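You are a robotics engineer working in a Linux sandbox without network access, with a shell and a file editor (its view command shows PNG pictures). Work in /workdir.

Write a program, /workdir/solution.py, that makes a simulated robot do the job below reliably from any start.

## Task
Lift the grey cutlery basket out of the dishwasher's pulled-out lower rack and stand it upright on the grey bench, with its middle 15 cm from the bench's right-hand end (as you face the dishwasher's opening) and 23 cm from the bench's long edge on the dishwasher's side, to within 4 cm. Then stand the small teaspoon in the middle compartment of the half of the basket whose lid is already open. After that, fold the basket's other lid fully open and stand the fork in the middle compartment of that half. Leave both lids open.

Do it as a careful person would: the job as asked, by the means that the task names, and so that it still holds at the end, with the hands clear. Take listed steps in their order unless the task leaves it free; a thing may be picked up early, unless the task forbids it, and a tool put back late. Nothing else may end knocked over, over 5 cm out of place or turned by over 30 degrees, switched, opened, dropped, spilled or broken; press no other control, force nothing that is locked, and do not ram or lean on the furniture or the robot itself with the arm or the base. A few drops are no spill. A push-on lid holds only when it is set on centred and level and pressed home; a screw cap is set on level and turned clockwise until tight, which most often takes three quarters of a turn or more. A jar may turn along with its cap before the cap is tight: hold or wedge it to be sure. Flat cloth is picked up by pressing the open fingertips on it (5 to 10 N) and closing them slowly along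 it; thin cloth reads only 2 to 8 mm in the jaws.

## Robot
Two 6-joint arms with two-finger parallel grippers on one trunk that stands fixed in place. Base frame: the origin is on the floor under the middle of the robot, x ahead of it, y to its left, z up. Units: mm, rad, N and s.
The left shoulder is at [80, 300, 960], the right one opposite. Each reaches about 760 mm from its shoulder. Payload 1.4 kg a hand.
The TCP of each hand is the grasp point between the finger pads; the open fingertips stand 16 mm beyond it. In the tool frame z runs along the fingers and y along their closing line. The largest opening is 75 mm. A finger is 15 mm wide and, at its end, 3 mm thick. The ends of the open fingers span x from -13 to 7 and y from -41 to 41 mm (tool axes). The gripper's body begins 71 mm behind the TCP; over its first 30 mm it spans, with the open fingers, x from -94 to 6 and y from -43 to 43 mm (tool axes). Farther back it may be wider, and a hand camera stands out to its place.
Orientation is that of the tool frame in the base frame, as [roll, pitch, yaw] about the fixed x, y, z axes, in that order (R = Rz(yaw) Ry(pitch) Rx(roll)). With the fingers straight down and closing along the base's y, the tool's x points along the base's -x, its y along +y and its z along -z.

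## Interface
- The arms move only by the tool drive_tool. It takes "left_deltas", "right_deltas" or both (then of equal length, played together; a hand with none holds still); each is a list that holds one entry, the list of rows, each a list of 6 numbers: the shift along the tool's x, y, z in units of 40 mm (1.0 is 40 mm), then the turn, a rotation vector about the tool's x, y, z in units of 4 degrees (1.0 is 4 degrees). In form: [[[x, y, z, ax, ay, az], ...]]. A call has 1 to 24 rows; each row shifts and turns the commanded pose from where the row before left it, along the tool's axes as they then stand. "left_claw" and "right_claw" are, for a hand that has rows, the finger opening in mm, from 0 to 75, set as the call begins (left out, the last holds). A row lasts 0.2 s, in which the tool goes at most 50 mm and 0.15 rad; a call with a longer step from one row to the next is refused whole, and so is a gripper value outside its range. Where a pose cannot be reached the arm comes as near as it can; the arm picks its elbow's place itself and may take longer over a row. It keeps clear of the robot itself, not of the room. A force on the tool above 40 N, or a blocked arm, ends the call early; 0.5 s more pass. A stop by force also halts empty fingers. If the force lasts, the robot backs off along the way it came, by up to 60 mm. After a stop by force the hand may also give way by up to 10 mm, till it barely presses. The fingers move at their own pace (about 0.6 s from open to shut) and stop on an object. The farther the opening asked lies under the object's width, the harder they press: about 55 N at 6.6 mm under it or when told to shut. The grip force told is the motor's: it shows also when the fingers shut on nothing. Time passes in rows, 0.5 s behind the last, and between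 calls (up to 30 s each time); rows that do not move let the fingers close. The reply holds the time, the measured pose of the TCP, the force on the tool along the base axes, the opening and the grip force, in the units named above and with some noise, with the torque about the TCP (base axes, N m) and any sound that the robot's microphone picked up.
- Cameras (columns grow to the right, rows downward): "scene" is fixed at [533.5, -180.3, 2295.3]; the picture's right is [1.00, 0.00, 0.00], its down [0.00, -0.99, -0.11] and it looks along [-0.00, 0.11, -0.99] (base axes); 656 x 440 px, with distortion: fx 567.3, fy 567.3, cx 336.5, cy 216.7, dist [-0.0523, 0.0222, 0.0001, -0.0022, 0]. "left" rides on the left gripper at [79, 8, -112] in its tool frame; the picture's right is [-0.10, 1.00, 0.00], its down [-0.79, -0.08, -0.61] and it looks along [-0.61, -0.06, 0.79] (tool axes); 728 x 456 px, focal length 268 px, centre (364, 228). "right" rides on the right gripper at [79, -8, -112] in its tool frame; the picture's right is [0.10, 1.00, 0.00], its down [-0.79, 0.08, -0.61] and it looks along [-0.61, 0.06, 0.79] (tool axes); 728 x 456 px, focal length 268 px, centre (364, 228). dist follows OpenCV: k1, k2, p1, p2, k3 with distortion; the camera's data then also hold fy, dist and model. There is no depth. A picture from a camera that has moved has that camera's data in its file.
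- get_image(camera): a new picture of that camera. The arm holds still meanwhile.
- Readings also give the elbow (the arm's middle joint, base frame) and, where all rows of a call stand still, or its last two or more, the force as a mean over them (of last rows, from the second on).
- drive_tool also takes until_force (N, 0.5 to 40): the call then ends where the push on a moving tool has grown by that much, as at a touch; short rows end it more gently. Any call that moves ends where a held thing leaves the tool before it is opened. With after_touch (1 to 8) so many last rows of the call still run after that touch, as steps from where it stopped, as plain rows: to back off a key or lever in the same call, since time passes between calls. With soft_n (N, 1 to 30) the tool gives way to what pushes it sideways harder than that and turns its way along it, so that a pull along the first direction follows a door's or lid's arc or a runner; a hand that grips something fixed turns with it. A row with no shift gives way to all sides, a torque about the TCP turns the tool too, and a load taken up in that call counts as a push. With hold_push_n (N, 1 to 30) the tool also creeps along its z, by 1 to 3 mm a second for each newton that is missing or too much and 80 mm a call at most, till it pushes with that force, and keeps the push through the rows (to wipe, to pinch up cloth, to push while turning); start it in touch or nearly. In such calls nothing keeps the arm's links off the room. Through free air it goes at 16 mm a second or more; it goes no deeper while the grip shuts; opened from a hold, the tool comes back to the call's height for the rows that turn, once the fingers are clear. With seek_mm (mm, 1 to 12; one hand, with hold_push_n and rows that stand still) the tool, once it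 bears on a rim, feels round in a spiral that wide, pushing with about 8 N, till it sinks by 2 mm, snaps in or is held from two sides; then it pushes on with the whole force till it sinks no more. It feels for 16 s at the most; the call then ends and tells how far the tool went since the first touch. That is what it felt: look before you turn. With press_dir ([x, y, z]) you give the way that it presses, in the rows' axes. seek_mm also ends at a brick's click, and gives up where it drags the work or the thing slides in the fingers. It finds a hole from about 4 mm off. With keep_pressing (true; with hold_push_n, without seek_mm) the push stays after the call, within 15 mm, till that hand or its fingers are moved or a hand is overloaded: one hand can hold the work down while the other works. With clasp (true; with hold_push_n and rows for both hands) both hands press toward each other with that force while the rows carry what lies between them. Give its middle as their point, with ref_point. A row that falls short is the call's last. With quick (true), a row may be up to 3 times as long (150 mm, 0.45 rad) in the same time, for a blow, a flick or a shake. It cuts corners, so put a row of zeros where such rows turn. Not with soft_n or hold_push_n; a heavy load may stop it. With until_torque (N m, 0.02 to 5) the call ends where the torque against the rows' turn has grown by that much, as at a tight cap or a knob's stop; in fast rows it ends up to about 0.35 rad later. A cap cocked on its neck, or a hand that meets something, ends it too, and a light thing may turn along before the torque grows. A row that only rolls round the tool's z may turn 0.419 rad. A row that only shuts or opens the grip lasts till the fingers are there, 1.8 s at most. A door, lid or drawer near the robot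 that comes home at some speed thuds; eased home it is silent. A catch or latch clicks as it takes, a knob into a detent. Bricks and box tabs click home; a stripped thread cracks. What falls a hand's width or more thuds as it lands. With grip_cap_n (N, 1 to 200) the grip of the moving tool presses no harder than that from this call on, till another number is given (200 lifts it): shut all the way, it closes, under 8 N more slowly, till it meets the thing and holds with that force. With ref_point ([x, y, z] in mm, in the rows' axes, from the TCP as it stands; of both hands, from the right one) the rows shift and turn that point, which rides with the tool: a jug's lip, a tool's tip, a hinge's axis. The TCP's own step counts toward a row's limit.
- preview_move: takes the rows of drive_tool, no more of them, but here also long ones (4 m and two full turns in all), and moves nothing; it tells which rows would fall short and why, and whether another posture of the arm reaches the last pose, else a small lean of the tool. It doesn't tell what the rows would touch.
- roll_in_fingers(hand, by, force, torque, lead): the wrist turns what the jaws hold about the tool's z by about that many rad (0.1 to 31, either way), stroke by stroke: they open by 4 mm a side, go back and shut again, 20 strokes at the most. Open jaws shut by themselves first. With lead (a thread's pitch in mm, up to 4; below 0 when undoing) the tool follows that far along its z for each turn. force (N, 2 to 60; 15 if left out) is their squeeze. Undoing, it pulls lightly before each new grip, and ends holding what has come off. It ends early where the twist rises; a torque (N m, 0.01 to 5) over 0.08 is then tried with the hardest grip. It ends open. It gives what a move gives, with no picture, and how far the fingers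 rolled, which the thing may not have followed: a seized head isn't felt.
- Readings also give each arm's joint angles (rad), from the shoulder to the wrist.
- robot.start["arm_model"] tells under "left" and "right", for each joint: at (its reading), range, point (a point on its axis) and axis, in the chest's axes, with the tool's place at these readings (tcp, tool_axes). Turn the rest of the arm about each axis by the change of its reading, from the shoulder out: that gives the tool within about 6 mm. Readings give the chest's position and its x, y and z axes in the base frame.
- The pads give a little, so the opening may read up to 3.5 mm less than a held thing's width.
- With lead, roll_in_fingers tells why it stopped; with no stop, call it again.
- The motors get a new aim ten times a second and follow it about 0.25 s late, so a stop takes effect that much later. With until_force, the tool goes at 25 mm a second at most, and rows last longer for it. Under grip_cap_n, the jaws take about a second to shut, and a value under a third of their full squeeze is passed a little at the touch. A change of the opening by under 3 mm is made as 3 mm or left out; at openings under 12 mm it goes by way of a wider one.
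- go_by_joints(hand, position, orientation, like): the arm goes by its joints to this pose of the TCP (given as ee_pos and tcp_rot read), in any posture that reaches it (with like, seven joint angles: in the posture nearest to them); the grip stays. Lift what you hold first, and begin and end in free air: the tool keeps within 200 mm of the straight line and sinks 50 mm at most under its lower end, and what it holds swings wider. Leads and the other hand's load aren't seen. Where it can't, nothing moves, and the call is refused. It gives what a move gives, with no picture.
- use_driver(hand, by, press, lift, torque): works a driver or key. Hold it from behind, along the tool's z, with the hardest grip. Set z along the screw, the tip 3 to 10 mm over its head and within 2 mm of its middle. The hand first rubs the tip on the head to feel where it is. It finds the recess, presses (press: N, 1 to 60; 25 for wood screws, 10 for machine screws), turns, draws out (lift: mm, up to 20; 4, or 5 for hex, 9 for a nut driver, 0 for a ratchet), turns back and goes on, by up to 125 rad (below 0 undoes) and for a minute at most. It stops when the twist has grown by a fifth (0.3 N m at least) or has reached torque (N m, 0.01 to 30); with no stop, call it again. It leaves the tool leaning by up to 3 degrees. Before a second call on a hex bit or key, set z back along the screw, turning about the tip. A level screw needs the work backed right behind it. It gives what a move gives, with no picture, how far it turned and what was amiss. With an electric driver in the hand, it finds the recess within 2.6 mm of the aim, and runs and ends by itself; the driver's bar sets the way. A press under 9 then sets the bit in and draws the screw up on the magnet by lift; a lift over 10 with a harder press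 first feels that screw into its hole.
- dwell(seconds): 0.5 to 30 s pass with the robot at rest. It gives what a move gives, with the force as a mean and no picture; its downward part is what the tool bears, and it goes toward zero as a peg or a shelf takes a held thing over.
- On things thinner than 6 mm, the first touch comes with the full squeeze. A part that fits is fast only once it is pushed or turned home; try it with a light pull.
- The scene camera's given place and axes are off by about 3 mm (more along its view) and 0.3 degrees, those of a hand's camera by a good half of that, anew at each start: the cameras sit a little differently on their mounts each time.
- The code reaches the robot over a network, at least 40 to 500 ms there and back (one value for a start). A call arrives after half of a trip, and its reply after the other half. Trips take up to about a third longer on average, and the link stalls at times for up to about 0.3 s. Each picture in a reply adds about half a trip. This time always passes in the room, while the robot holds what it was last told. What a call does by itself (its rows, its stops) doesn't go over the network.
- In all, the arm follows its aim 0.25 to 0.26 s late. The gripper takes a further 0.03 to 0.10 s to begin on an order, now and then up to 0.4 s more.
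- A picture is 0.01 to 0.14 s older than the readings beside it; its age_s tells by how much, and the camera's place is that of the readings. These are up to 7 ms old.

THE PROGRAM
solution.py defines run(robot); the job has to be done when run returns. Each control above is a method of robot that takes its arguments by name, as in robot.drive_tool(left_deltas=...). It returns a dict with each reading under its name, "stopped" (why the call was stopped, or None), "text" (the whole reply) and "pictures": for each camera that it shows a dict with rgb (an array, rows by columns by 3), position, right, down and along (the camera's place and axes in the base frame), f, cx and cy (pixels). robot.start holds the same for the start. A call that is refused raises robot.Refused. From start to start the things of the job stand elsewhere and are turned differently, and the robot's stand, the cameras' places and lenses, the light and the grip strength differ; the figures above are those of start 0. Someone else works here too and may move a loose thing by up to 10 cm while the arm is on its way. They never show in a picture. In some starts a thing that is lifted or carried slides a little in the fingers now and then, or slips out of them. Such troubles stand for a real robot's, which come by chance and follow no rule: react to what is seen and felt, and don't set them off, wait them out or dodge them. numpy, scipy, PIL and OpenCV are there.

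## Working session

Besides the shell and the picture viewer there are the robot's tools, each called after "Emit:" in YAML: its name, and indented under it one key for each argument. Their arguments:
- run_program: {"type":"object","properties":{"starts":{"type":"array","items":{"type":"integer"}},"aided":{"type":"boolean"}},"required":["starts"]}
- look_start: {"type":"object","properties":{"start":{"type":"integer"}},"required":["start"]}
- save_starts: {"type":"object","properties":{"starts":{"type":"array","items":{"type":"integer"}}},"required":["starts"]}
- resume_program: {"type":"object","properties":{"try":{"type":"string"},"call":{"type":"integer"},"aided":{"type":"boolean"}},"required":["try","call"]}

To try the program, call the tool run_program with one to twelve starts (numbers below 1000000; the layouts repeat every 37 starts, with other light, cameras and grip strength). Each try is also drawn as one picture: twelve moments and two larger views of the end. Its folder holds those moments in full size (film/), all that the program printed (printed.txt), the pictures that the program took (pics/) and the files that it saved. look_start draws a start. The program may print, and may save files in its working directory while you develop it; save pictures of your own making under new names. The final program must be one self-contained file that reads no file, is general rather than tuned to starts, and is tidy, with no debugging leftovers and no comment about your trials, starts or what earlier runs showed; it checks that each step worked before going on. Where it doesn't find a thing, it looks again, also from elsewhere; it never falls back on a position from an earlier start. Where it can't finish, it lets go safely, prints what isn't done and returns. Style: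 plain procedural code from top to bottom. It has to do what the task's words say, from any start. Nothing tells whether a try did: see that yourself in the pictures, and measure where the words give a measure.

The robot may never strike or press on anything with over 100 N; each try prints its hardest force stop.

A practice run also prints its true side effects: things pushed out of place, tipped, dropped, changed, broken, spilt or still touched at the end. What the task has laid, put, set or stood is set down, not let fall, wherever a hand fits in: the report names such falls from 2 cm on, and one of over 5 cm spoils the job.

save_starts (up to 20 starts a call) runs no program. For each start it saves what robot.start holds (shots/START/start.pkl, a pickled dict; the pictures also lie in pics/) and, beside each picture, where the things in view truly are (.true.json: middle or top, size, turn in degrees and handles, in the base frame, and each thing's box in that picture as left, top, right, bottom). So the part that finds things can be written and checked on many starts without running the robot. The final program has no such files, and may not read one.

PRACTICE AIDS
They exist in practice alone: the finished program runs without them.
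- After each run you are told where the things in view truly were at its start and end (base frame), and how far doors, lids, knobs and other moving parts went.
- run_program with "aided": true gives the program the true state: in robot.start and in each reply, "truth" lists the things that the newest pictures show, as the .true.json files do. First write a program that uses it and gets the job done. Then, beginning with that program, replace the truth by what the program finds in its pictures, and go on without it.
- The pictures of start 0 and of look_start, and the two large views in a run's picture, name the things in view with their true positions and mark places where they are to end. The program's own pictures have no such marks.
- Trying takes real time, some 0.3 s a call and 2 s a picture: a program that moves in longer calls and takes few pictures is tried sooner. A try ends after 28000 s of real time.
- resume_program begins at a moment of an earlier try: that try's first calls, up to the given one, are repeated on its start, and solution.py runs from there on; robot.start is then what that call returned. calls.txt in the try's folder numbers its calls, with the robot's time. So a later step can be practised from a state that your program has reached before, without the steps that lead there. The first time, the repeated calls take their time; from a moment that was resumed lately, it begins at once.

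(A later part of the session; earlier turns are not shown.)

Emit:
run_program:
  starts: [49,37,64,51,45,42,91,53]
  aided: true

```text
start 49: the program ran to its end; ended at 412 s after 228 calls; force stops 0; side effects: none; picture: runs/026_start49/film.png
truly, at the start (base frame, mm): cutlery basket middle [746.0, -286.0, 946.0], turned 165.0 degrees; loading bench top [1050.0, 35.0, 710.0], turned -180.0 degrees; teaspoon middle [393.0, 112.0, 717.0], turned 73.0 degrees; right basket lid middle [699.0, -274.0, 965.0], turned to -0.0 degrees (shut 0.0, open 86.0); fork middle [332.0, 281.0, 721.0], turned -153.0 degrees; basket middle right well top [709.0, -276.0, 840.0], turned 165.0 degrees; steel dishwasher lower rack middle [760.0, -342.0, 880.0], slid to 525.0 (shut 0.0, open 525.0); left basket lid middle [760.0, -290.0, 1001.0], turned to 86.0 degrees (shut 0.0, open 86.0); steel dishwasher door middle [767.0, -316.0, 764.0], turned to 90.0 degrees (shut 0.0, open 90.0)
truly, at the end (base frame, mm): cutlery basket middle [746.0, -286.0, 946.0], turned 165.0 degrees; loading bench top [1050.0, 35.0, 710.0], turned -180.0 degrees; teaspoon middle [431.0, 100.0, 717.0], turned 49.0 degrees; right basket lid middle [699.0, -274.0, 965.0], turned to -0.0 degrees (shut 0.0, open 86.0); fork middle [332.0, 281.0, 721.0], turned -153.0 degrees; steel dishwasher tablet cover middle [803.0, -72.0, 814.0], slid to 66.0 (shut 0.0, open 66.0)
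truly, parts that move: right basket lid turns from 0 (shut) to 86 (open) degrees: -0 at the start, -0 to -0 on the way, -0 at the end; steel dishwasher lower rack slides from 0 (shut) to 525 (open) mm: 525 at the start, 525 to 525 on the way, 525 at the end; left basket lid turns from 0 (shut) to 86 (open) degrees: 86 at the start, 86 to 86 on the way, 86 at the end; steel dishwasher door turns from 0 (shut) to 90 (open) degrees: 90 at the start, 90 to 90 on the way, 90 at the end; steel dishwasher tablet cover slides from 0 (shut) to 66 (open) mm: 66 at the start, 66 to 66 on the way, 66 at the end
50.0], 10), ([59.0, 3.0, 44.0], 97), 'laid']
teaspoon seen [388. 104. 710.] 74.6133185451868
teaspoon tracked [384.7 106.4 711.3] 74.89152157065534 0.36329661175880307
77 touch l t 128.2 p [373.   50.3 723.2] err [ 2.5 -3.6 11. ] [-0.6 -0.9 -0.1] F [-4.9, 8.8, 4.9] open 50.1
sits [-56.3  -2.2  11.8] [-54.5   0.   18.9] 8.1
in hand 0.57 [ 9.   1.7 -0.3] [0.  0.  0.7]
RESULT 25 -48 56 [8.1, 8.1, 32.2] [8.1, 8.1, 8.1, ([55.0, 10.0, 48.0], 4), ([54.0, 2.0, 44.0], 87), 'laid']
teaspoon seen [388.1 101.7 705. ] 73.43576894843349
teaspoon tracked [385.7 105.  705. ] 73.81683179232368 0.4779474260280249
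121 touch l t 200.1 p [370.2  50.5 723.3] err [-0.3 -2.2  5.5] [-0.2 -0.2  0.1] F [-3.3, 3.8, 4.8] open 50.1
sits [-56.1   1.   18.1] [-54.5   0.   18.9] 7.9
in hand 0.66 [ 3.5 -0.  -0.1] [-0.3 -0.1 -0.2]
RESULT 200 -48 56 [7.9, 7.9, 51.2] [7.9, 7.9, 7.9, ([46.0, 10.0, 41.0], 6), ([41.0, 2.0, 40.0], 87), 'laid']
teaspoon seen [390.7  97.  710. ] 73.44949941847332
teaspoon tracked [384.5  93.7 711.3] 73.59006301828384 0.32828633227446663
162 touch l t 267.0 p [369.   42.4 723.4] err [-0.7 -1.1  7.3] [ 0.3  0.1 -0.1] F [-3.2, 5.6, 4.7] open 49.8
sits [-53.1  -0.3  12.1] [-52.3   0.   18.8] 8.2
RESULT 25 -48 64 [8.2, 8.2, 34.5] ['the left arm was stopped: stopped in row 7 (left hand): the held thing left']
find teaspoon [390.3 104.9 710. ] [('teaspoon', np.float64(0.49), array([388., 104.])), ('fork', np.float64(0.42), array([321., 277.])), ('teaspoon', np.float64(0.1), array([365., 118.]))]
teaspoon seen [385.7  93.7 707.7] 71.60949698267287
teaspoon tracked [382.8  96.6 708.5] 73.41680978801867 0.37513663413493403
187 touch l t 315.4 p [367.   43.2 723.5] err [-0.3 -1.1  6.2] [ 0.2 -0.4 -0. ] F [-3.5, 4.7, 5.0] open 51.4
sits [-54.4   1.8  15.1] [-54.5   0.   18.9] 8.1
RESULT 12 -48 56 [8.1, 8.1, 11.4] ['the left arm was stopped: stopped in row 7 (left hand): the held thing left']
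find teaspoon [428.8  91.  710. ] [('teaspoon', np.float64(0.55), array([427.,  91.]))]
teaspoon seen [428.8  79.7 708.8] 45.98132071493905
teaspoon tracked [421.8  77.8 709.4] 45.51370143402401 0.2868478447791847
212 touch l t 366.9 p [385.8  41.1 724.7] err [0.6 0.6 6.6] [ 0.3 -0.1  0.1] F [-1.4, 1.7, 3.5] open 51.0
sits [-52.9  -2.9  15.1] [-52.3   0.   18.8] 8.1
in hand 0.48 [ 2.3 -0.2 -0.2] [ 0.3  0.  -0.5]
RESULT 12 -48 64 [8.1, 8.1, 16.2] [8.1, 8.1, 8.1, ([48.0, 1.0, 51.0], 28), ([45.0, -5.0, 47.0], 94), 'the left arm was stopped: stopped in row 4 (left hand): the held thing left']

start 37: the program ran to its end; ended at 523 s after 254 calls; force stops 0; side effects: none; picture: runs/026_start37/film.png
truly, at the start (base frame, mm): cutlery basket middle [696.0, -236.0, 946.0], turned 165.0 degrees; loading bench top [1000.0, 85.0, 710.0], turned -180.0 degrees; teaspoon middle [428.0, 250.0, 717.0], turned -57.0 degrees; right basket lid middle [649.0, -224.0, 965.0], turned to -0.0 degrees (shut 0.0, open 86.0); fork middle [223.0, 226.0, 721.0], turned 66.0 degrees; basket middle right well top [659.0, -226.0, 840.0], turned 165.0 degrees; steel dishwasher lower rack middle [710.0, -292.0, 880.0], slid to 525.0 (shut 0.0, open 525.0); left basket lid middle [710.0, -240.0, 1001.0], turned to 86.0 degrees (shut 0.0, open 86.0); steel dishwasher door middle [717.0, -266.0, 764.0], turned to 90.0 degrees (shut 0.0, open 90.0)
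truly, at the end (base frame, mm): cutlery basket middle [696.0, -236.0, 946.0], turned 165.0 degrees; loading bench top [1000.0, 85.0, 710.0], turned -180.0 degrees; teaspoon middle [397.0, 185.0, 717.0], turned -109.0 degrees; right basket lid middle [649.0, -224.0, 965.0], turned to -0.0 degrees (shut 0.0, open 86.0); fork middle [223.0, 226.0, 721.0], turned 66.0 degrees; basket middle right well top [659.0, -226.0, 840.0], turned 165.0 degrees; steel dishwasher tablet cover middle [753.0, -22.0, 814.0], slid to 66.0 (shut 0.0, open 66.0)
truly, parts that move: right basket lid turns from 0 (shut) to 86 (open) degrees: -0 at the start, -0 to -0 on the way, -0 at the end; steel dishwasher lower rack slides from 0 (shut) to 525 (open) mm: 525 at the start, 525 to 525 on the way, 525 at the end; left basket lid turns from 0 (shut) to 86 (open) degrees: 86 at the start, 86 to 86 on the way, 86 at the end; steel dishwasher door turns from 0 (shut) to 90 (open) degrees: 90 at the start, 90 to 90 on the way, 90 at the end; steel dishwasher tablet cover slides from 0 (shut) to 66 (open) mm: 66 at the start, 66 to 66 on the way, 66 at the end; steel dishwasher cover release key slides from 0 (shut) to 2 (open) mm: -0 at the start, -0 to -0 on the way, -0 at the end
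770697347 0.3035662938601288
68 touch l t 154.2 p [428.1  29.4 729.6] err [ 0.9 -1.   6.7] [ 0.3 -0.4 -0.3] F [-3.2, 3.5, 6.6] open 49.9
sits [-20.    1.7  19. ] [-12.5   3.3  14.6] 1.7
in hand 0.12 [-3.2 -2.1 -0.2] [ 0.3  0.1 -3.1]
teaspoon seen [367.9 143.7 709.5] -127.77397350806908
teaspoon tracked [367.3 143.8 710.1] -128.45348740648626 0.3937081805065681
98 touch l t 204.0 p [400.4 186.5 728. ] err [-0.8  0.   5. ] [ 0.2  0.1 -0.3] F [-4.9, -0.1, 4.2] open 49.8
sits [-53.9  -2.3  17.6] [-54.5   0.   18.9] 7.8
in hand 0.78 [ 1.   2.6 -0. ] [-0.1 -0.   1.4]
RESULT 200 -48 56 [7.8, 7.8, 54.7] [7.8, 7.8, 7.8, ([33.0, 1.0, 36.0], 1), ([42.0, -0.0, 34.0], 84), 'laid']
teaspoon seen [383.7 144.7 708.3] -115.14464695510603
teaspoon tracked [385.6 147.7 709.8] -114.86530626979398 0.3146455356729992
139 touch l t 286.5 p [409.4 196.1 727.2] err [ 0.9 -1.   8.5] [-0.1  0.4  0.6] F [-4.2, 0.3, 5.3] open 49.9
sits [-53.4   1.9  17.5] [-54.5   0.   18.9] 8.1
in hand 0.75 [ 0.1 -0.5 -0.5] [-0.3  0.2 -1.9]
RESULT 12 -48 56 [8.1, 8.1, 34.3] [8.1, 8.1, 8.1, ([31.0, 1.0, 39.0], 5), ([39.0, 3.0, 41.0], 92), 'laid']
teaspoon seen [382.  143.1 707. ] -113.45038297191843
teaspoon tracked [383.  144.9 707.7] -113.85984094794131 0.2730118969147709
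180 touch l t 371.8 p [405.3 194.3 727.6] err [ 0.3 -0.4  7. ] [-0.3  0.3 -0.2] F [-2.2, -0.4, 3.9] open 51.1
sits [-54.1   0.3  19.7] [-54.5   0.   18.9] 8.1
in hand 0.74 [ 1.   1.7 -0.1] [0.1 0.  1. ]
RESULT 25 -48 56 [8.1, 8.1, 36.1] [8.1, 8.1, 8.1, ([30.0, 0.0, 34.0], 3), ([42.0, 0.0, 34.0], 84), 'laid']
teaspoon seen [384.1 146.2 709.3] -116.35850881606335
teaspoon tracked [385.8 149.  709.7] -117.16918108768263 0.12078307066825221
227 touch l t 464.2 p [413.5 195.8 727.8] err [3.8 0.2 9.3] [ 0.  -0.6 -0.2] F [-5.2, -1.2, 6.6] open 50.1
sits [-53.    2.   17.7] [-52.3   0.   18.8] 8.1
RESULT 25 -48 64 [8.1, 8.1, 39.1] ['the left arm was stopped: stopped in row 7 (left hand): the held thing left']
find teaspoon [400.7 178.9 710. ] [('teaspoon', np.float64(0.47), array([398., 177.])), ('teaspoon', np.float64(0.1), array([251., 281.]))]
teaspoon seen [396.3 175.8 708.5] -106.92650888086288
teaspoon tracked [397.1 179.3 708.8] -107.05774046059764 0.3188746924303312
249 touch l t 512.1 p [412.5 230.3 727.2] err [0.  1.  5.6] [-0.4  0.3  0. ] F [-4.2, -0.6, 5.9] open 50.1
sits [-52.5  -0.2  18.9] [-52.3   0.   18.8] 7.7
RESULT 12 -48 64 [7.8, 7.7, 26.6] ['the left arm was stopped: stopped in row 3 (left hand): the held thing left']

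start 64: the program ran to its end; ended at 438 s after 266 calls; force stops 0; side effects: none; picture: runs/026_start64/film.png
truly, at the start (base frame, mm): cutlery basket middle [746.0, -236.0, 946.0], turned 165.0 degrees; loading bench top [1050.0, 85.0, 710.0], turned -180.0 degrees; teaspoon middle [587.0, 198.0, 717.0], turned -49.0 degrees; right basket lid middle [699.0, -224.0, 965.0], turned to -0.0 degrees (shut 0.0, open 86.0); fork middle [366.0, 210.0, 721.0], turned 9.0 degrees; basket middle right well top [709.0, -226.0, 840.0], turned 165.0 degrees
truly, at the end (base frame, mm): cutlery basket middle [746.0, -236.0, 946.0], turned 165.0 degrees; loading bench top [1050.0, 85.0, 710.0], turned -180.0 degrees; teaspoon middle [409.0, 61.0, 718.0], turned 98.0 degrees; right basket lid middle [699.0, -224.0, 965.0], turned to -0.0 degrees (shut 0.0, open 86.0); fork middle [366.0, 210.0, 721.0], turned 9.0 degrees; steel dishwasher tablet cover middle [803.0, -22.0, 814.0], slid to 66.0 (shut 0.0, open 66.0)
truly, parts that move: right basket lid turns from 0 (shut) to 86 (open) degrees: -0 at the start, -0 to -0 on the way, -0 at the end; steel dishwasher tablet cover slides from 0 (shut) to 66 (open) mm: 66 at the start, 66 to 66 on the way, 66 at the end; steel dishwasher cover release key slides from 0 (shut) to 2 (open) mm: -0 at the start, -0 to -0 on the way, -0 at the end
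np.float64(0.4), array([367., 207.])), ('fork', np.float64(0.1), array([455., 231.])), ('teaspoon', np.float64(0.09), array([548., 182.]))]
teaspoon seen [474.4 129.6 710.5] 35.914470455626905
teaspoon tracked [466.9 125.2 711.9] 35.21754452807374 0.30573260315496104
102 touch l t 173.1 p [424.8  94.9 730.1] err [ 0.7 -0.1  5.4] [ 0.2 -0.7 -0.3] F [-5.3, 4.1, 6.4] open 50.6
sits [-50.7  -4.9  18.2] [-52.3   0.   18.8] 8.0
in hand 0.64 [5.5 2.  0.1] [ 0.2 -0.1  1.2]
RESULT 200 -48 64 [8.0, 8.0, 57.3] [8.0, 8.0, 8.0, ([44.0, -0.0, 37.0], 8), ([48.0, -2.0, 37.0], 84), 'laid']
teaspoon seen [474.3 125.5 717.9] 34.79757727179468
teaspoon tracked [470.5 123.6 717.1] 35.146878233505205 0.36373246043455953
145 touch l t 239.6 p [429.8  93.1 730.1] err [ 2.1 -0.3  8.3] [ 0.3 -0.3  0. ] F [-5.3, 3.3, 5.6] open 49.6
sits [-49.5  -4.7  13.2] [-52.3   0.   18.8] 8.0
in hand 0.62 [5.7 1.9 0.2] [-0.2 -0.   1.1]
RESULT 12 -48 64 [8.0, 8.0, 40.9] [8.0, 8.0, 8.0, ([44.0, -1.0, 39.0], 2), ([45.0, -2.0, 35.0], 87), 'laid']
teaspoon seen [475.7 125.2 714.9] 33.721438231967355
teaspoon tracked [469.8 122.4 714.3] 33.8573351271612 0.355026734637246
187 touch l t 311.2 p [427.8  91.8 730.3] err [ 1.5 -1.5  7.3] [ 0.  -0.6  0. ] F [-4.4, 4.0, 6.3] open 49.6
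sits [-50.8  -3.8  16.2] [-52.3   0.   18.8] 8.3
in hand 0.63 [5.3 1.9 0.3] [-0.1 -0.1  1.7]
RESULT 25 -48 64 [8.3, 8.3, 25.0] [8.3, 8.3, 8.3, ([45.0, -1.0, 38.0], 6), ([47.0, -2.0, 35.0], 86), 'laid']
teaspoon seen [477.9 125.7 716.2] 32.776790950209076
teaspoon tracked [476.1 125.5 715.4] 33.111410474870745 0.5101368427963178
233 touch l t 384.0 p [433.3  92.9 730. ] err [ 2.8 -2.9  9.7] [-0.1 -0.6 -0.2] F [-3.1, 3.1, 5.8] open 50.9
sits [-52.6  -7.4  15. ] [-54.5   0.   18.9] 8.0
RESULT 25 -48 56 [8.0, 8.0, 39.1] ['the left arm was stopped: stopped in row 6 (left hand): the held thing left']
find teaspoon [478.2 122.4 710. ] [('teaspoon', np.float64(0.56), array([476., 124.])), ('fork', np.float64(0.44), array([366., 210.])), ('teaspoon', np.float64(0.08), array([551., 176.]))]
teaspoon seen [476.1 122.7 710.7] 33.990475978090515
teaspoon tracked [475.5 125.6 710.1] 33.804802208842474 0.46930311823079507
257 touch l t 426.8 p [433.8  92.7 731.1] err [ 3.5 -2.7  8.2] [-0.3 -1.  -0.1] F [-0.2, -1.3, 3.9] open 50.9
sits [-52.3  -3.9  20.1] [-54.5   0.   18.9] 7.7
in hand 0.53 [ 1.2  2.4 -0.2] [ 0.3 -0.   2.8]
RESULT 200 -48 56 [7.7, 7.7, 57.4] [7.7, 'the left arm was stopped: stopped in row 11 (left hand): the held thing lef']

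start 51: the program ran to its end; ended at 575 s after 315 calls; force stops 0; side effects: none; picture: runs/026_start51/film.png
truly, at the start (base frame, mm): cutlery basket middle [696.0, -236.0, 946.0], turned 165.0 degrees; loading bench top [1000.0, 85.0, 710.0], turned -180.0 degrees; teaspoon middle [522.0, 174.0, 717.0], turned -40.0 degrees; right basket lid middle [649.0, -224.0, 965.0], turned to -0.0 degrees (shut 0.0, open 86.0); fork middle [261.0, 250.0, 721.0], turned 146.0 degrees; basket middle right well top [659.0, -226.0, 840.0], turned 165.0 degrees; steel dishwasher lower rack middle [710.0, -292.0, 880.0], slid to 525.0 (shut 0.0, open 525.0); left basket lid middle [710.0, -240.0, 1001.0], turned to 86.0 degrees (shut 0.0, open 86.0); steel dishwasher door middle [717.0, -266.0, 764.0], turned to 90.0 degrees (shut 0.0, open 90.0)
truly, at the end (base frame, mm): cutlery basket middle [696.0, -236.0, 946.0], turned 165.0 degrees; loading bench top [1000.0, 85.0, 710.0], turned -180.0 degrees; teaspoon middle [450.0, 212.0, 718.0], turned -90.0 degrees; right basket lid middle [649.0, -224.0, 965.0], turned to -0.0 degrees (shut 0.0, open 86.0); fork middle [261.0, 250.0, 721.0], turned 146.0 degrees; basket middle right well top [659.0, -226.0, 840.0], turned 165.0 degrees; steel dishwasher tablet cover middle [753.0, -22.0, 814.0], slid to 66.0 (shut 0.0, open 66.0)
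truly, parts that move: right basket lid turns from 0 (shut) to 86 (open) degrees: -0 at the start, -0 to -0 on the way, -0 at the end; steel dishwasher lower rack slides from 0 (shut) to 525 (open) mm: 525 at the start, 525 to 525 on the way, 525 at the end; left basket lid turns from 0 (shut) to 86 (open) degrees: 86 at the start, 86 to 86 on the way, 86 at the end; steel dishwasher door turns from 0 (shut) to 90 (open) degrees: 90 at the start, 90 to 90 on the way, 90 at the end; steel dishwasher tablet cover slides from 0 (shut) to 66 (open) mm: 66 at the start, 66 to 66 on the way, 66 at the end; steel dishwasher cover release key slides from 0 (shut) to 2 (open) mm: -0 at the start, -0 to -0 on the way, -0 at the end
T 25 -48 56 [8.2, 8.2, 22.2] [8.2, 8.2, 8.2, ([36.0, -0.0, 38.0], 1), ([41.0, 2.0, 37.0], 85), 'laid']
teaspoon seen [465.8 197.5 707.1] -93.4916715221606
teaspoon tracked [465.1 198.5 708. ] -95.28727871207815 0.28970233775113674
150 touch l t 256.4 p [471.4 250.7 726.5] err [1.5 0.1 5.7] [ 0.1 -0.1 -0.2] F [-7.6, -1.9, 5.2] open 50.0
sits [-52.3   0.3  18.4] [-52.3   0.   18.8] 8.2
RESULT 12 -48 64 [8.2, 8.2, 37.6] ['the left arm was stopped: stopped in row 7 (left hand): the held thing left']
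find teaspoon [465.7 210.5 710. ] [('teaspoon', np.float64(0.42), array([470., 208.]))]
teaspoon seen [468.3 210.2 710.1] -100.33738200433798
teaspoon tracked [468.5 211.1 708.6] -100.64367551678768 0.17373716990702645
173 touch l t 301.2 p [478.4 263.4 726.8] err [0.2 0.9 5.4] [-0.1  0.   0.2] F [-4.7, -1.3, 4.3] open 51.0
sits [-52.7  -0.7  18.2] [-52.3   0.   18.8] 7.5
in hand 0.57 [ 4.4  1.7 -0.3] [-0.3  0.   1.9]
RESULT 25 -48 64 [7.5, 7.5, 39.0] [7.5, 7.8, 7.8, ([42.0, -2.0, 33.0], 13), ([47.0, -0.0, 33.0], 89), 'laid']
teaspoon seen [468.2 209.8 707. ] -100.79420190338764
teaspoon tracked [467.9 210.  707.3] -100.79911281846711 0.3548385617888357
215 touch l t 377.6 p [477.2 260.8 726.7] err [-0.5 -0.6  6.6] [-0.4  0.6  0.5] F [-7.6, -1.4, 5.0] open 49.6
sits [-52.    0.9  19.3] [-52.3   0.   18.8] 7.5
in hand 0.73 [ 0.3 -1.4 -0.2] [0.4 0.1 0.4]
RESULT 200 -48 64 [7.5, 7.5, 58.0] [7.5, 7.5, 7.5, ([38.0, 0.0, 32.0], 15), ([44.0, 2.0, 31.0], 84), 'the left arm was stopped: stopped in row 7 (left hand): the held thing left']
find teaspoon [354.4  54.7 710. ] [('fork', np.float64(0.47), array([259., 245.])), ('teaspoon', np.float64(0.44), array([358.,  47.])), ('teaspoon', np.float64(0.14), array([342., 141.]))]
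teaspoon seen [358.1  47.7 715.2] 90.47199548433181
teaspoon tracked [357.5  51.1 718.4] 90.75465107188573 0.29535833928253424
251 touch l t 464.0 p [358.7   5.2 726.8] err [ 0.6 -0.9  6.4] [-0.3 -0.2  0.1] F [-2.8, 1.3, 5.2] open 50.0
sits [-46.7  -0.7   8.5] [-45.   0.  16.] 8.5
in hand 0.62 [ 4.3 -1.  -0.2] [ 0.1 -0.1 -1.8]
teaspoon seen [444.6 220.1 702.8] -89.1542875077114
teaspoon tracked [445.5 219.9 701.3] -89.43603191727955 0.2641597414978901
284 touch l t 511.1 p [445.3 275.  725.9] err [0.3 0.7 7.7] [-0.8  0.1  0.1] F [1.7, 2.1, 3.0] open 50.3
sits [-53.8  -0.8  24.4] [-54.5   0.   18.9] 8.8
in hand 0.53 [ 1.2 -0.8 -0.6] [0.  0.2 0.4]
RESULT 12 -48 56 [8.8, 8.8, 10.5] [8.8, 8.8, 8.8, ([41.0, -2.0, 39.0], 175), ([41.0, 1.0, 42.0], 88), 'laid']

start 45: the program ran to its end; ended at 550 s after 325 calls; force stops 0; side effects: none; picture: runs/026_start45/film.png
truly, at the start (base frame, mm): cutlery basket middle [696.0, -236.0, 946.0], turned 165.0 degrees; loading bench top [1000.0, 85.0, 710.0], turned -180.0 degrees; teaspoon middle [559.0, 200.0, 717.0], turned 11.0 degrees; right basket lid middle [649.0, -224.0, 965.0], turned to -0.0 degrees (shut 0.0, open 86.0); fork middle [334.0, 124.0, 721.0], turned 3.0 degrees; basket middle right well top [659.0, -226.0, 840.0], turned 165.0 degrees; steel dishwasher lower rack middle [710.0, -292.0, 880.0], slid to 525.0 (shut 0.0, open 525.0); left basket lid middle [710.0, -240.0, 1001.0], turned to 86.0 degrees (shut 0.0, open 86.0); steel dishwasher door middle [717.0, -266.0, 764.0], turned to 90.0 degrees (shut 0.0, open 90.0)
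truly, at the end (base frame, mm): cutlery basket middle [696.0, -236.0, 946.0], turned 165.0 degrees; loading bench top [1000.0, 85.0, 710.0], turned -180.0 degrees; teaspoon middle [433.0, 245.0, 717.0], turned -83.0 degrees; right basket lid middle [649.0, -224.0, 965.0], turned to -0.0 degrees (shut 0.0, open 86.0); fork middle [334.0, 124.0, 721.0], turned 3.0 degrees; basket middle right well top [659.0, -226.0, 840.0], turned 165.0 degrees
truly, parts that move: right basket lid turns from 0 (shut) to 86 (open) degrees: -0 at the start, -0 to -0 on the way, -0 at the end; steel dishwasher lower rack slides from 0 (shut) to 525 (open) mm: 525 at the start, 525 to 525 on the way, 525 at the end; left basket lid turns from 0 (shut) to 86 (open) degrees: 86 at the start, 86 to 86 on the way, 86 at the end; steel dishwasher door turns from 0 (shut) to 90 (open) degrees: 90 at the start, 90 to 90 on the way, 90 at the end; steel dishwasher tablet cover slides from 0 (shut) to 66 (open) mm: 66 at the start, 66 to 66 on the way, 66 at the end; steel dishwasher cover release key slides from 0 (shut) to 2 (open) mm: -0 at the start, -0 to -0 on the way, -0 at the end
t 99.9 p [441.7 283.2 729. ] err [ 0.7 -0.2  6. ] [-0.4 -0.2  0.2] F [-3.7, -1.2, 6.2] open 50.2
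sits [-51.4   1.7  14.7] [-52.3   0.   18.8] 8.0
in hand 0.56 [7.5 0.6 0.1] [ 0.1 -0.   1.3]
RESULT 25 -48 64 [8.0, 8.0, 30.8] [8.0, 8.0, 8.0, ([41.0, 4.0, 34.0], 3), ([44.0, -7.0, 33.0], 87), 'laid']
teaspoon seen [452.2 242.5 715.5] -73.71804294907281
teaspoon tracked [453.9 239.9 713. ] -73.5292201704432 0.26007656957698777
117 touch l t 182.9 p [440.4 291.6 729.2] err [ 1.9 -0.5  7.3] [-0.2 -0.5 -0.2] F [-4.9, -0.5, 5.6] open 50.2
sits [-52.4   0.6  15.7] [-54.5   0.   18.9] 7.8
in hand 0.6 [ 2.6  1.  -0. ] [ 0.2 -0.   1.1]
RESULT 200 -48 56 [7.8, 7.8, 51.2] [7.8, 7.7, 7.7, ([30.0, 2.0, 35.0], 2), ([37.0, -4.0, 40.0], 83), 'laid']
teaspoon seen [453.1 241.4 714.2] -74.78147319148364
teaspoon tracked [452.6 244.7 716.2] -78.00748576904564 0.22956247862472176
161 touch l t 258.8 p [444.3 296.2 729.5] err [2.5 0.4 8.5] [ 0.  -0.6 -0. ] F [-5.1, -0.7, 7.5] open 49.6
sits [-52.7   0.4  13. ] [-52.3   0.   18.8] 7.8
in hand 0.65 [7.7 2.1 0.2] [ 0.4 -0.1  2.3]
RESULT 200 -48 64 [7.8, 7.8, 50.7] [7.8, 7.8, 7.8, ([39.0, 2.0, 32.0], 1), ([45.0, -6.0, 34.0], 86), 'laid']
teaspoon seen [449.6 241.9 714. ] -76.05541564455962
teaspoon tracked [450.7 242.  713.5] -74.1777585904233 0.2469560504801675
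204 touch l t 333.0 p [438.2 295.  728.5] err [2.3 0.6 6.3] [-1.3  0.1  0.7] F [-5.2, -1.8, 6.3] open 49.6
sits [-54.2   4.6  15.3] [-54.5   0.   18.9] 8.2
in hand 0.6 [ 4.4 -2.5 -0.2] [-0.1  0.1 -2.3]
RESULT 12 -48 56 [8.2, 8.2, 31.9] [8.2, 8.2, 8.2, ([32.0, 6.0, 37.0], 3), ([38.0, -2.0, 40.0], 87), 'laid']
teaspoon seen [450.3 238.7 713.6] -73.0784198210088
teaspoon tracked [451.1 239.5 711.4] -76.56036381439708 0.21225576937967716
248 touch l t 409.8 p [439.7 291.6 729.3] err [0.8 1.1 5.2] [-0.3 -0.2  0.2] F [-3.7, -0.8, 5.2] open 51.3
sits [-52.2   2.4  17.6] [-52.3   0.   18.8] 8.7
in hand 0.69 [-2.6  0.  -0.6] [-0.2  0.1  0.4]
RESULT 12 -48 64 [8.7, 8.7, 10.9] [8.7, 8.7, 8.7, ([27.0, 3.0, 41.0], 16), ([37.0, -2.0, 42.0], 98), 'laid']
teaspoon seen [453.1 233.1 714.9] -73.86281384390692
teaspoon tracked [454.5 232.8 713.5] -73.49747601332953 0.28878725849474624
295 touch l t 489.2 p [437.6 284.  728.7] err [-1.4 -1.   6.3] [-0.7  0.2  0.3] F [-3.7, -0.3, 5.8] open 50.7
sits [-53.   -0.1  15.6] [-54.5   0.   18.9] 7.7
in hand 0.09 [-4.7  2.6 -0. ] [ 0.2 -0.2  0.2]
RESULT 25 -48 56 [7.7, 7.7, 34.5] [1.4, 1.4, 1.4, ([25.0, 3.0, 41.0], 84), ([36.0, -1.0, 43.0], 100), 'laid']

start 42: the program ran to its end; ended at 547 s after 270 calls; force stops 0; side effects: none; picture: runs/026_start42/film.png
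truly, at the start (base frame, mm): cutlery basket middle [696.0, -286.0, 946.0], turned 165.0 degrees; loading bench top [1000.0, 35.0, 710.0], turned -180.0 degrees; teaspoon middle [509.0, 199.0, 717.0], turned 136.0 degrees; basket middle left well top [734.0, -296.0, 840.0], turned 165.0 degrees; right basket lid middle [649.0, -274.0, 965.0], turned to -0.0 degrees (shut 0.0, open 86.0); fork middle [321.0, 310.0, 721.0], turned -20.0 degrees; basket middle right well top [659.0, -276.0, 840.0], turned 165.0 degrees; steel dishwasher lower rack middle [710.0, -342.0, 880.0], slid to 525.0 (shut 0.0, open 525.0); left basket lid middle [710.0, -290.0, 1001.0], turned to 86.0 degrees (shut 0.0, open 86.0); steel dishwasher door middle [717.0, -316.0, 764.0], turned to 90.0 degrees (shut 0.0, open 90.0)
truly, at the end (base frame, mm): cutlery basket middle [696.0, -286.0, 946.0], turned 165.0 degrees; loading bench top [1000.0, 35.0, 710.0], turned -180.0 degrees; teaspoon middle [425.0, 129.0, 717.0], turned 63.0 degrees; right basket lid middle [649.0, -274.0, 965.0], turned to -0.0 degrees (shut 0.0, open 86.0); fork middle [321.0, 310.0, 721.0], turned -20.0 degrees; basket middle right well top [659.0, -276.0, 840.0], turned 165.0 degrees; steel dishwasher tablet cover middle [753.0, -72.0, 814.0], slid to 66.0 (shut 0.0, open 66.0)
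truly, parts that move: right basket lid turns from 0 (shut) to 86 (open) degrees: -0 at the start, -0 to -0 on the way, -0 at the end; steel dishwasher lower rack slides from 0 (shut) to 525 (open) mm: 525 at the start, 525 to 525 on the way, 525 at the end; left basket lid turns from 0 (shut) to 86 (open) degrees: 86 at the start, 86 to 86 on the way, 86 at the end; steel dishwasher door turns from 0 (shut) to 90 (open) degrees: 90 at the start, 90 to 90 on the way, 90 at the end; steel dishwasher tablet cover slides from 0 (shut) to 66 (open) mm: 66 at the start, 66 to 66 on the way, 66 at the end
] open 50.2
sits [-54.1  -3.1  20.4] [-54.5   0.   18.9] 7.7
in hand 0.51 [ 1.4  2.1 -0.1] [ 0.1 -0.   1.7]
RESULT 200 -48 56 [7.7, 7.7, 58.1] [7.7, 7.7, 7.7, ([46.0, -4.0, 45.0], 1), ([45.0, -2.0, 35.0], 84), 'laid']
teaspoon seen [424.3 137.9 705.2] 54.697176504714456
teaspoon tracked [423.7 136.1 704.2] 54.619470052239336 0.3939610211532583
97 touch l t 178.6 p [394.2  94.  726.4] err [0.7 0.6 5.5] [ 0.1 -0.3  0.2] F [-3.5, 3.8, 5.0] open 49.7
sits [-51.2  -2.5  22.4] [-52.3   0.   18.8] 8.2
in hand 0.48 [-0.4  1.2  0.1] [-0.1  0.   1.5]
RESULT 12 -48 64 [8.2, 8.2, 21.1] [8.2, 8.2, 8.2, ([48.0, -3.0, 37.0], 5), ([47.0, 0.0, 27.0], 83), 'laid']
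teaspoon seen [423.  134.7 707.7] 52.1897436204976
teaspoon tracked [422.4 134.8 707.3] 52.24374024686143 0.41028913647299997
140 touch l t 263.7 p [389.7  90.8 726.4] err [ 0.6 -0.9  6.3] [-0.  -0.3 -0.1] F [-2.2, 1.9, 3.9] open 49.9
sits [-54.7  -2.9  18.9] [-54.5   0.   18.9] 7.9
in hand 0.56 [ 1.3  2.1 -0. ] [ 0.1 -0.1  2.1]
RESULT 12 -48 56 [7.9, 7.9, 41.8] [7.9, 7.9, 7.9, ([45.0, -4.0, 45.0], 4), ([46.0, -0.0, 35.0], 86), 'laid']
teaspoon seen [425.8 138.  706.2] 54.90644446145634
teaspoon tracked [424.6 136.2 706. ] 54.31927080341608 0.3513822746532143
182 touch l t 348.8 p [395.6  93.6 726.7] err [ 1.5 -0.2  7.9] [ 0.5 -0.4  0.1] F [-1.6, -1.6, 4.9] open 50.9
sits [-52.6  -3.8  20.6] [-52.3   0.   18.8] 7.7
RESULT 25 -48 64 [7.7, 7.7, 38.4] ['the left arm was stopped: stopped in row 1 (left hand): the held thing left']
find teaspoon [414.8 132.1 710. ] [('teaspoon', np.float64(0.5), array([414., 127.])), ('fork', np.float64(0.41), array([317., 305.]))]
teaspoon seen [336.9 120.9 709.1] 63.43491369581185
teaspoon tracked [335.2 120.4 709.4] 63.54974744053869 0.4652473053483157
207 touch l t 408.3 p [311.5  73.1 726.7] err [0.6 1.5 8.3] [ 0.9 -0.6 -0.2] F [-1.6, 3.2, 6.0] open 50.9
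sits [-53.   -0.4  17.3] [-54.5   0.   18.9] 7.7
in hand 0.4 [ 2.8 -1.2 -0.1] [0.3 0.1 0.1]
RESULT 25 -48 56 [7.9, 7.7, 31.7] [7.7, 7.7, 7.7, ([45.0, 1.0, 46.0], 21), ([46.0, 2.0, 38.0], 86), 'laid']
teaspoon seen [410.1 128.7 704.6] 67.82632864974443
teaspoon tracked [409.5 129.3 704. ] 68.5744120662551 0.325100242587933
247 touch l t 491.1 p [392.   78.6 727.1] err [ 1.5 -2.   6.4] [-0.5 -0.5  0.2] F [-3.2, 3.9, 4.9] open 49.9
sits [-52.8  -0.7  23.2] [-52.3   0.   18.8] 7.4
in hand 0.58 [-0.4  0.  -0.2] [-0.4 -0.  -0.9]
RESULT 200 -48 64 [7.4, 7.4, 58.4] [7.4, 7.4, 7.2, ([46.0, 1.0, 35.0], 13), ([46.0, 0.0, 28.0], 85), 'laid']

start 91: the program ran to its end; ended at 495 s after 271 calls; force stops 0; side effects: none; picture: runs/026_start91/film.png
truly, at the start (base frame, mm): cutlery basket middle [696.0, -236.0, 946.0], turned 165.0 degrees; loading bench top [1000.0, 85.0, 710.0], turned -180.0 degrees; teaspoon middle [413.0, 182.0, 717.0], turned -103.0 degrees; right basket lid middle [649.0, -224.0, 965.0], turned to -0.0 degrees (shut 0.0, open 86.0); fork middle [229.0, 208.0, 721.0], turned -56.0 degrees; basket middle right well top [659.0, -226.0, 840.0], turned 165.0 degrees; steel dishwasher lower rack middle [710.0, -292.0, 880.0], slid to 525.0 (shut 0.0, open 525.0); left basket lid middle [710.0, -240.0, 1001.0], turned to 86.0 degrees (shut 0.0, open 86.0); steel dishwasher door middle [717.0, -266.0, 764.0], turned to 90.0 degrees (shut 0.0, open 90.0)
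truly, at the end (base frame, mm): cutlery basket middle [696.0, -236.0, 946.0], turned 165.0 degrees; loading bench top [1000.0, 85.0, 710.0], turned -180.0 degrees; teaspoon middle [415.0, 185.0, 717.0], turned -103.0 degrees; right basket lid middle [649.0, -224.0, 965.0], turned to -0.0 degrees (shut 0.0, open 86.0); fork middle [229.0, 208.0, 721.0], turned -56.0 degrees; basket middle right well top [659.0, -226.0, 840.0], turned 165.0 degrees; steel dishwasher tablet cover middle [753.0, -22.0, 814.0], slid to 66.0 (shut 0.0, open 66.0)
truly, parts that move: right basket lid turns from 0 (shut) to 86 (open) degrees: -0 at the start, -0 to -0 on the way, -0 at the end; steel dishwasher lower rack slides from 0 (shut) to 525 (open) mm: 525 at the start, 525 to 525 on the way, 525 at the end; left basket lid turns from 0 (shut) to 86 (open) degrees: 86 at the start, 86 to 86 on the way, 86 at the end; steel dishwasher door turns from 0 (shut) to 90 (open) degrees: 90 at the start, 90 to 90 on the way, 90 at the end; steel dishwasher tablet cover slides from 0 (shut) to 66 (open) mm: 66 at the start, 66 to 66 on the way, 66 at the end
 p [428.2 228.9 732.5] err [-0.6 -0.3  6.1] [-0.4  0.4 -0.1] F [-3.9, -0.4, 5.5] open 49.8
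sits [-53.9   1.1  15. ] [-54.5   0.   18.9] 8.0
in hand 0.61 [ 2.5  0.2 -0.1] [-0.3 -0.   1.1]
RESULT 25 -48 56 [8.0, 8.0, 37.1] [8.0, 8.0, 8.0, ([31.0, 6.0, 40.0], 1), ([39.0, -6.0, 40.0], 85), 'laid']
teaspoon seen [422.1 176.3 716.4] -103.9049609212072
teaspoon tracked [420.9 178.7 717.1] -103.56702499416626 0.24684753701523976
76 touch l t 129.9 p [434.8 231.4 732.9] err [ 1.1 -0.2  7.1] [-0.3 -0.2 -0.1] F [-4.2, -0.5, 4.1] open 50.2
sits [-54.2   0.5  15.5] [-54.5   0.   18.9] 8.0
in hand 0.64 [1.4 0.6 0.2] [-0.1 -0.1  1.6]
RESULT 12 -48 56 [8.0, 8.0, 29.7] [8.0, 8.0, 8.0, ([32.0, 5.0, 40.0], 2), ([37.0, -8.0, 39.0], 84), 'laid']
teaspoon seen [416.4 174.6 714.1] -104.6099229370912
teaspoon tracked [414.2 174.8 717.4] -104.45806056868538 0.16740384515512058
117 touch l t 204.8 p [427.6 225.3 732.6] err [ 0.3 -0.2  6.4] [-0.4 -0.3 -0.4] F [-3.9, 0.3, 4.2] open 50.9
sits [-51.6   1.5  15.3] [-52.3   0.   18.8] 8.4
in hand 0.71 [-5.1 -0.1 -0.3] [-0.2  0.1 -0.6]
RESULT 12 -48 64 [8.4, 8.4, 13.4] [8.4, 8.4, 8.4, ([29.0, 6.0, 47.0], 17), ([33.0, -6.0, 43.0], 99), 'laid']
teaspoon seen [416.9 168.8 716.5] -101.73182741953764
teaspoon tracked [414.3 170.2 718. ] -102.4987529845382 0.2245165149252009
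158 touch l t 281.7 p [425.8 221.4 732.4] err [0.2 0.1 5.7] [-0.2 -0.2 -0.1] F [-4.9, 0.5, 4.5] open 50.9
sits [-52.3   1.2  14.3] [-52.3   0.   18.8] 8.0
in hand 0.6 [3.2 1.1 0.2] [-0.1 -0.   1.3]
RESULT 25 -48 64 [8.0, 8.0, 33.1] [8.0, 8.0, 8.0, ([36.0, 4.0, 34.0], 1), ([40.0, -6.0, 30.0], 86), 'laid']
teaspoon seen [418.6 175.8 715.8] -104.18206996200077
teaspoon tracked [417.1 177.9 717.3] -103.40525244498113 0.2756027139578982
200 touch l t 359.9 p [430.2 230.1 732.7] err [ 0.4 -0.8  6.5] [-0.5  0.5  0.6] F [-3.7, -0.7, 7.2] open 50.2
sits [-53.8   2.   15.4] [-54.5   0.   18.9] 8.0
in hand 0.6 [ 1.8 -0.7  0.1] [-0.2  0.   0.3]
RESULT 200 -48 56 [8.0, 8.0, 53.0] [8.0, 8.0, 8.0, ([32.0, 7.0, 40.0], 1), ([38.0, -5.0, 40.0], 84), 'laid']
teaspoon seen [419.  175.3 715.7] -104.73473151356892
teaspoon tracked [417.7 175.7 717.7] -104.65627937144725 0.1775938492013458
243 touch l t 434.2 p [432.9 227.3 732.6] err [2.  1.  6.2] [ 0.  -0.4  0. ] F [-2.7, -0.6, 5.4] open 49.8
sits [-53.9   2.3  14.9] [-52.3   0.   18.8] 8.0
in hand 0.66 [ 5.9  0.2 -0. ] [ 0.1 -0.   0.4]
RESULT 200 -48 64 [8.0, 8.0, 53.1] [8.0, 8.0, 8.0, ([39.0, 6.0, 36.0], 2), ([43.0, -5.0, 31.0], 86), 'laid']

start 53: the program ran to its end; ended at 516 s after 276 calls; force stops 0; side effects: none; picture: runs/026_start53/film.png
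truly, at the start (base frame, mm): cutlery basket middle [746.0, -286.0, 946.0], turned 165.0 degrees; loading bench top [1050.0, 35.0, 710.0], turned -180.0 degrees; teaspoon middle [463.0, 281.0, 717.0], turned 61.0 degrees; right basket lid middle [699.0, -274.0, 965.0], turned to -0.0 degrees (shut 0.0, open 86.0); fork middle [405.0, 75.0, 721.0], turned -169.0 degrees; basket middle right well top [709.0, -276.0, 840.0], turned 165.0 degrees; steel dishwasher lower rack middle [760.0, -342.0, 880.0], slid to 525.0 (shut 0.0, open 525.0); left basket lid middle [760.0, -290.0, 1001.0], turned to 86.0 degrees (shut 0.0, open 86.0); steel dishwasher door middle [767.0, -316.0, 764.0], turned to 90.0 degrees (shut 0.0, open 90.0)
truly, at the end (base frame, mm): cutlery basket middle [746.0, -286.0, 946.0], turned 165.0 degrees; loading bench top [1050.0, 35.0, 710.0], turned -180.0 degrees; teaspoon middle [470.0, 284.0, 717.0], turned 62.0 degrees; right basket lid middle [699.0, -274.0, 965.0], turned to -0.0 degrees (shut 0.0, open 86.0); fork middle [405.0, 75.0, 721.0], turned -169.0 degrees; basket middle right well top [709.0, -276.0, 840.0], turned 165.0 degrees
truly, parts that move: right basket lid turns from 0 (shut) to 86 (open) degrees: -0 at the start, -0 to -0 on the way, -0 at the end; steel dishwasher lower rack slides from 0 (shut) to 525 (open) mm: 525 at the start, 525 to 525 on the way, 525 at the end; left basket lid turns from 0 (shut) to 86 (open) degrees: 86 at the start, 86 to 86 on the way, 86 at the end; steel dishwasher door turns from 0 (shut) to 90 (open) degrees: 90 at the start, 90 to 90 on the way, 90 at the end; steel dishwasher tablet cover slides from 0 (shut) to 66 (open) mm: 66 at the start, 66 to 66 on the way, 66 at the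 end
.46700117460728985
28 touch l t 61.4 p [431.5 212.5 723.4] err [1.1 0.3 6. ] [ 0.7 -0.6  0.3] F [-2.9, 2.4, 5.2] open 49.8
sits [-53.6  -3.4  10.9] [-54.5   0.   18.9] 8.5
in hand 0.42 [-4.6  1.  -0.7] [0.  0.1 0.8]
RESULT 12 -48 56 [8.5, 8.5, 8.4] [8.5, 8.5, 8.5, ([49.0, -5.0, 57.0], 12), ([50.0, 2.0, 36.0], 93), 'laid']
teaspoon seen [463.3 275.6 717.4] 61.2486001249698
teaspoon tracked [467.2 270.4 717.3] 61.08533442843787 0.39147334281165164
75 touch l t 144.2 p [445.1 221.7 723.8] err [ 3.3 -2.9  5.8] [-0.  -0.9  0.1] F [-3.5, 1.5, 3.7] open 50.5
sits [-52.9  -4.5   6.6] [-52.3   0.   18.8] 7.6
in hand 0.38 [6.4 0.3 0. ] [-0.  -0.   1.4]
RESULT 200 -48 64 [7.6, 7.6, 53.9] [7.7, 7.8, 7.8, ([59.0, -5.0, 40.0], 8), ([57.0, 1.0, 21.0], 84), 'laid']
teaspoon seen [460.1 274.1 717.7] 61.638840849246
teaspoon tracked [465.3 269.4 714.1] 62.01414556048502 0.33185353493664194
118 touch l t 221.0 p [441.2 223.5 722.5] err [0.5 0.4 7.7] [ 0.9 -0.2 -0. ] F [-3.8, 2.6, 6.3] open 49.6
sits [-51.2  -3.2   8.4] [-52.3   0.   18.8] 8.0
in hand 0.59 [ 1.4  2.3 -0.2] [0.2 0.1 2.3]
RESULT 25 -48 64 [8.0, 8.0, 40.2] [8.0, 8.0, 8.0, ([54.0, -5.0, 39.0], 2), ([54.0, -3.0, 22.0], 85), 'laid']
teaspoon seen [460.2 268.9 715.3] 60.796098605182436
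teaspoon tracked [462.3 260.  715.4] 60.48969057693468 0.4472405784168189
162 touch l t 300.3 p [433.8 213.5 722. ] err [-1.7  0.9  5.8] [0.7 0.1 0.2] F [-4.0, 3.7, 5.2] open 49.8
sits [-53.8   0.7   6.3] [-54.5   0.   18.9] 7.8
in hand 0.51 [4.5 0.9 0.2] [-0.2 -0.1  0.6]
RESULT 25 -48 56 [7.8, 7.8, 40.4] [7.8, 7.8, 7.8, ([56.0, -3.0, 48.0], 2), ([55.0, 2.0, 32.0], 85), 'laid']
teaspoon seen [458.9 269.7 713.1] 61.42823899684405
teaspoon tracked [462.7 264.2 710.1] 61.152510987122106 0.4881172634698715
204 touch l t 379.1 p [437.7 216.2 722. ] err [ 1.2 -0.4  7. ] [ 0.7 -0.5 -0.5] F [-4.2, 2.1, 6.0] open 50.0
sits [-54.8  -2.   11.9] [-54.5   0.   18.9] 7.8
in hand 0.44 [3.5 1.6 0. ] [-0.  0.  2.]
RESULT 200 -48 56 [7.8, 7.8, 53.9] [7.8, 7.8, 7.7, ([54.0, -3.0, 46.0], 6), ([53.0, 5.0, 30.0], 86), 'laid']
teaspoon seen [461.1 269.2 716.9] 58.91842023381929
teaspoon tracked [466.1 263.4 716.6] 58.47476296442644 0.30307488865145416
249 touch l t 458.6 p [438.7 218.3 722.8] err [ 0.  -0.5  5.4] [0.3 0.  0.3] F [-4.9, 3.0, 5.2] open 49.7
sits [-51.6  -1.9   6.1] [-52.3   0.   18.8] 8.5
in hand 0.39 [-0.9  0.3 -0.2] [-0.2 -0.1 -0.1]
RESULT 12 -48 64 [8.5, 8.5, 10.0] [8.5, 8.5, 8.5, ([53.0, -5.0, 49.0], 13), ([50.0, 2.0, 30.0], 97), 'laid']
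```

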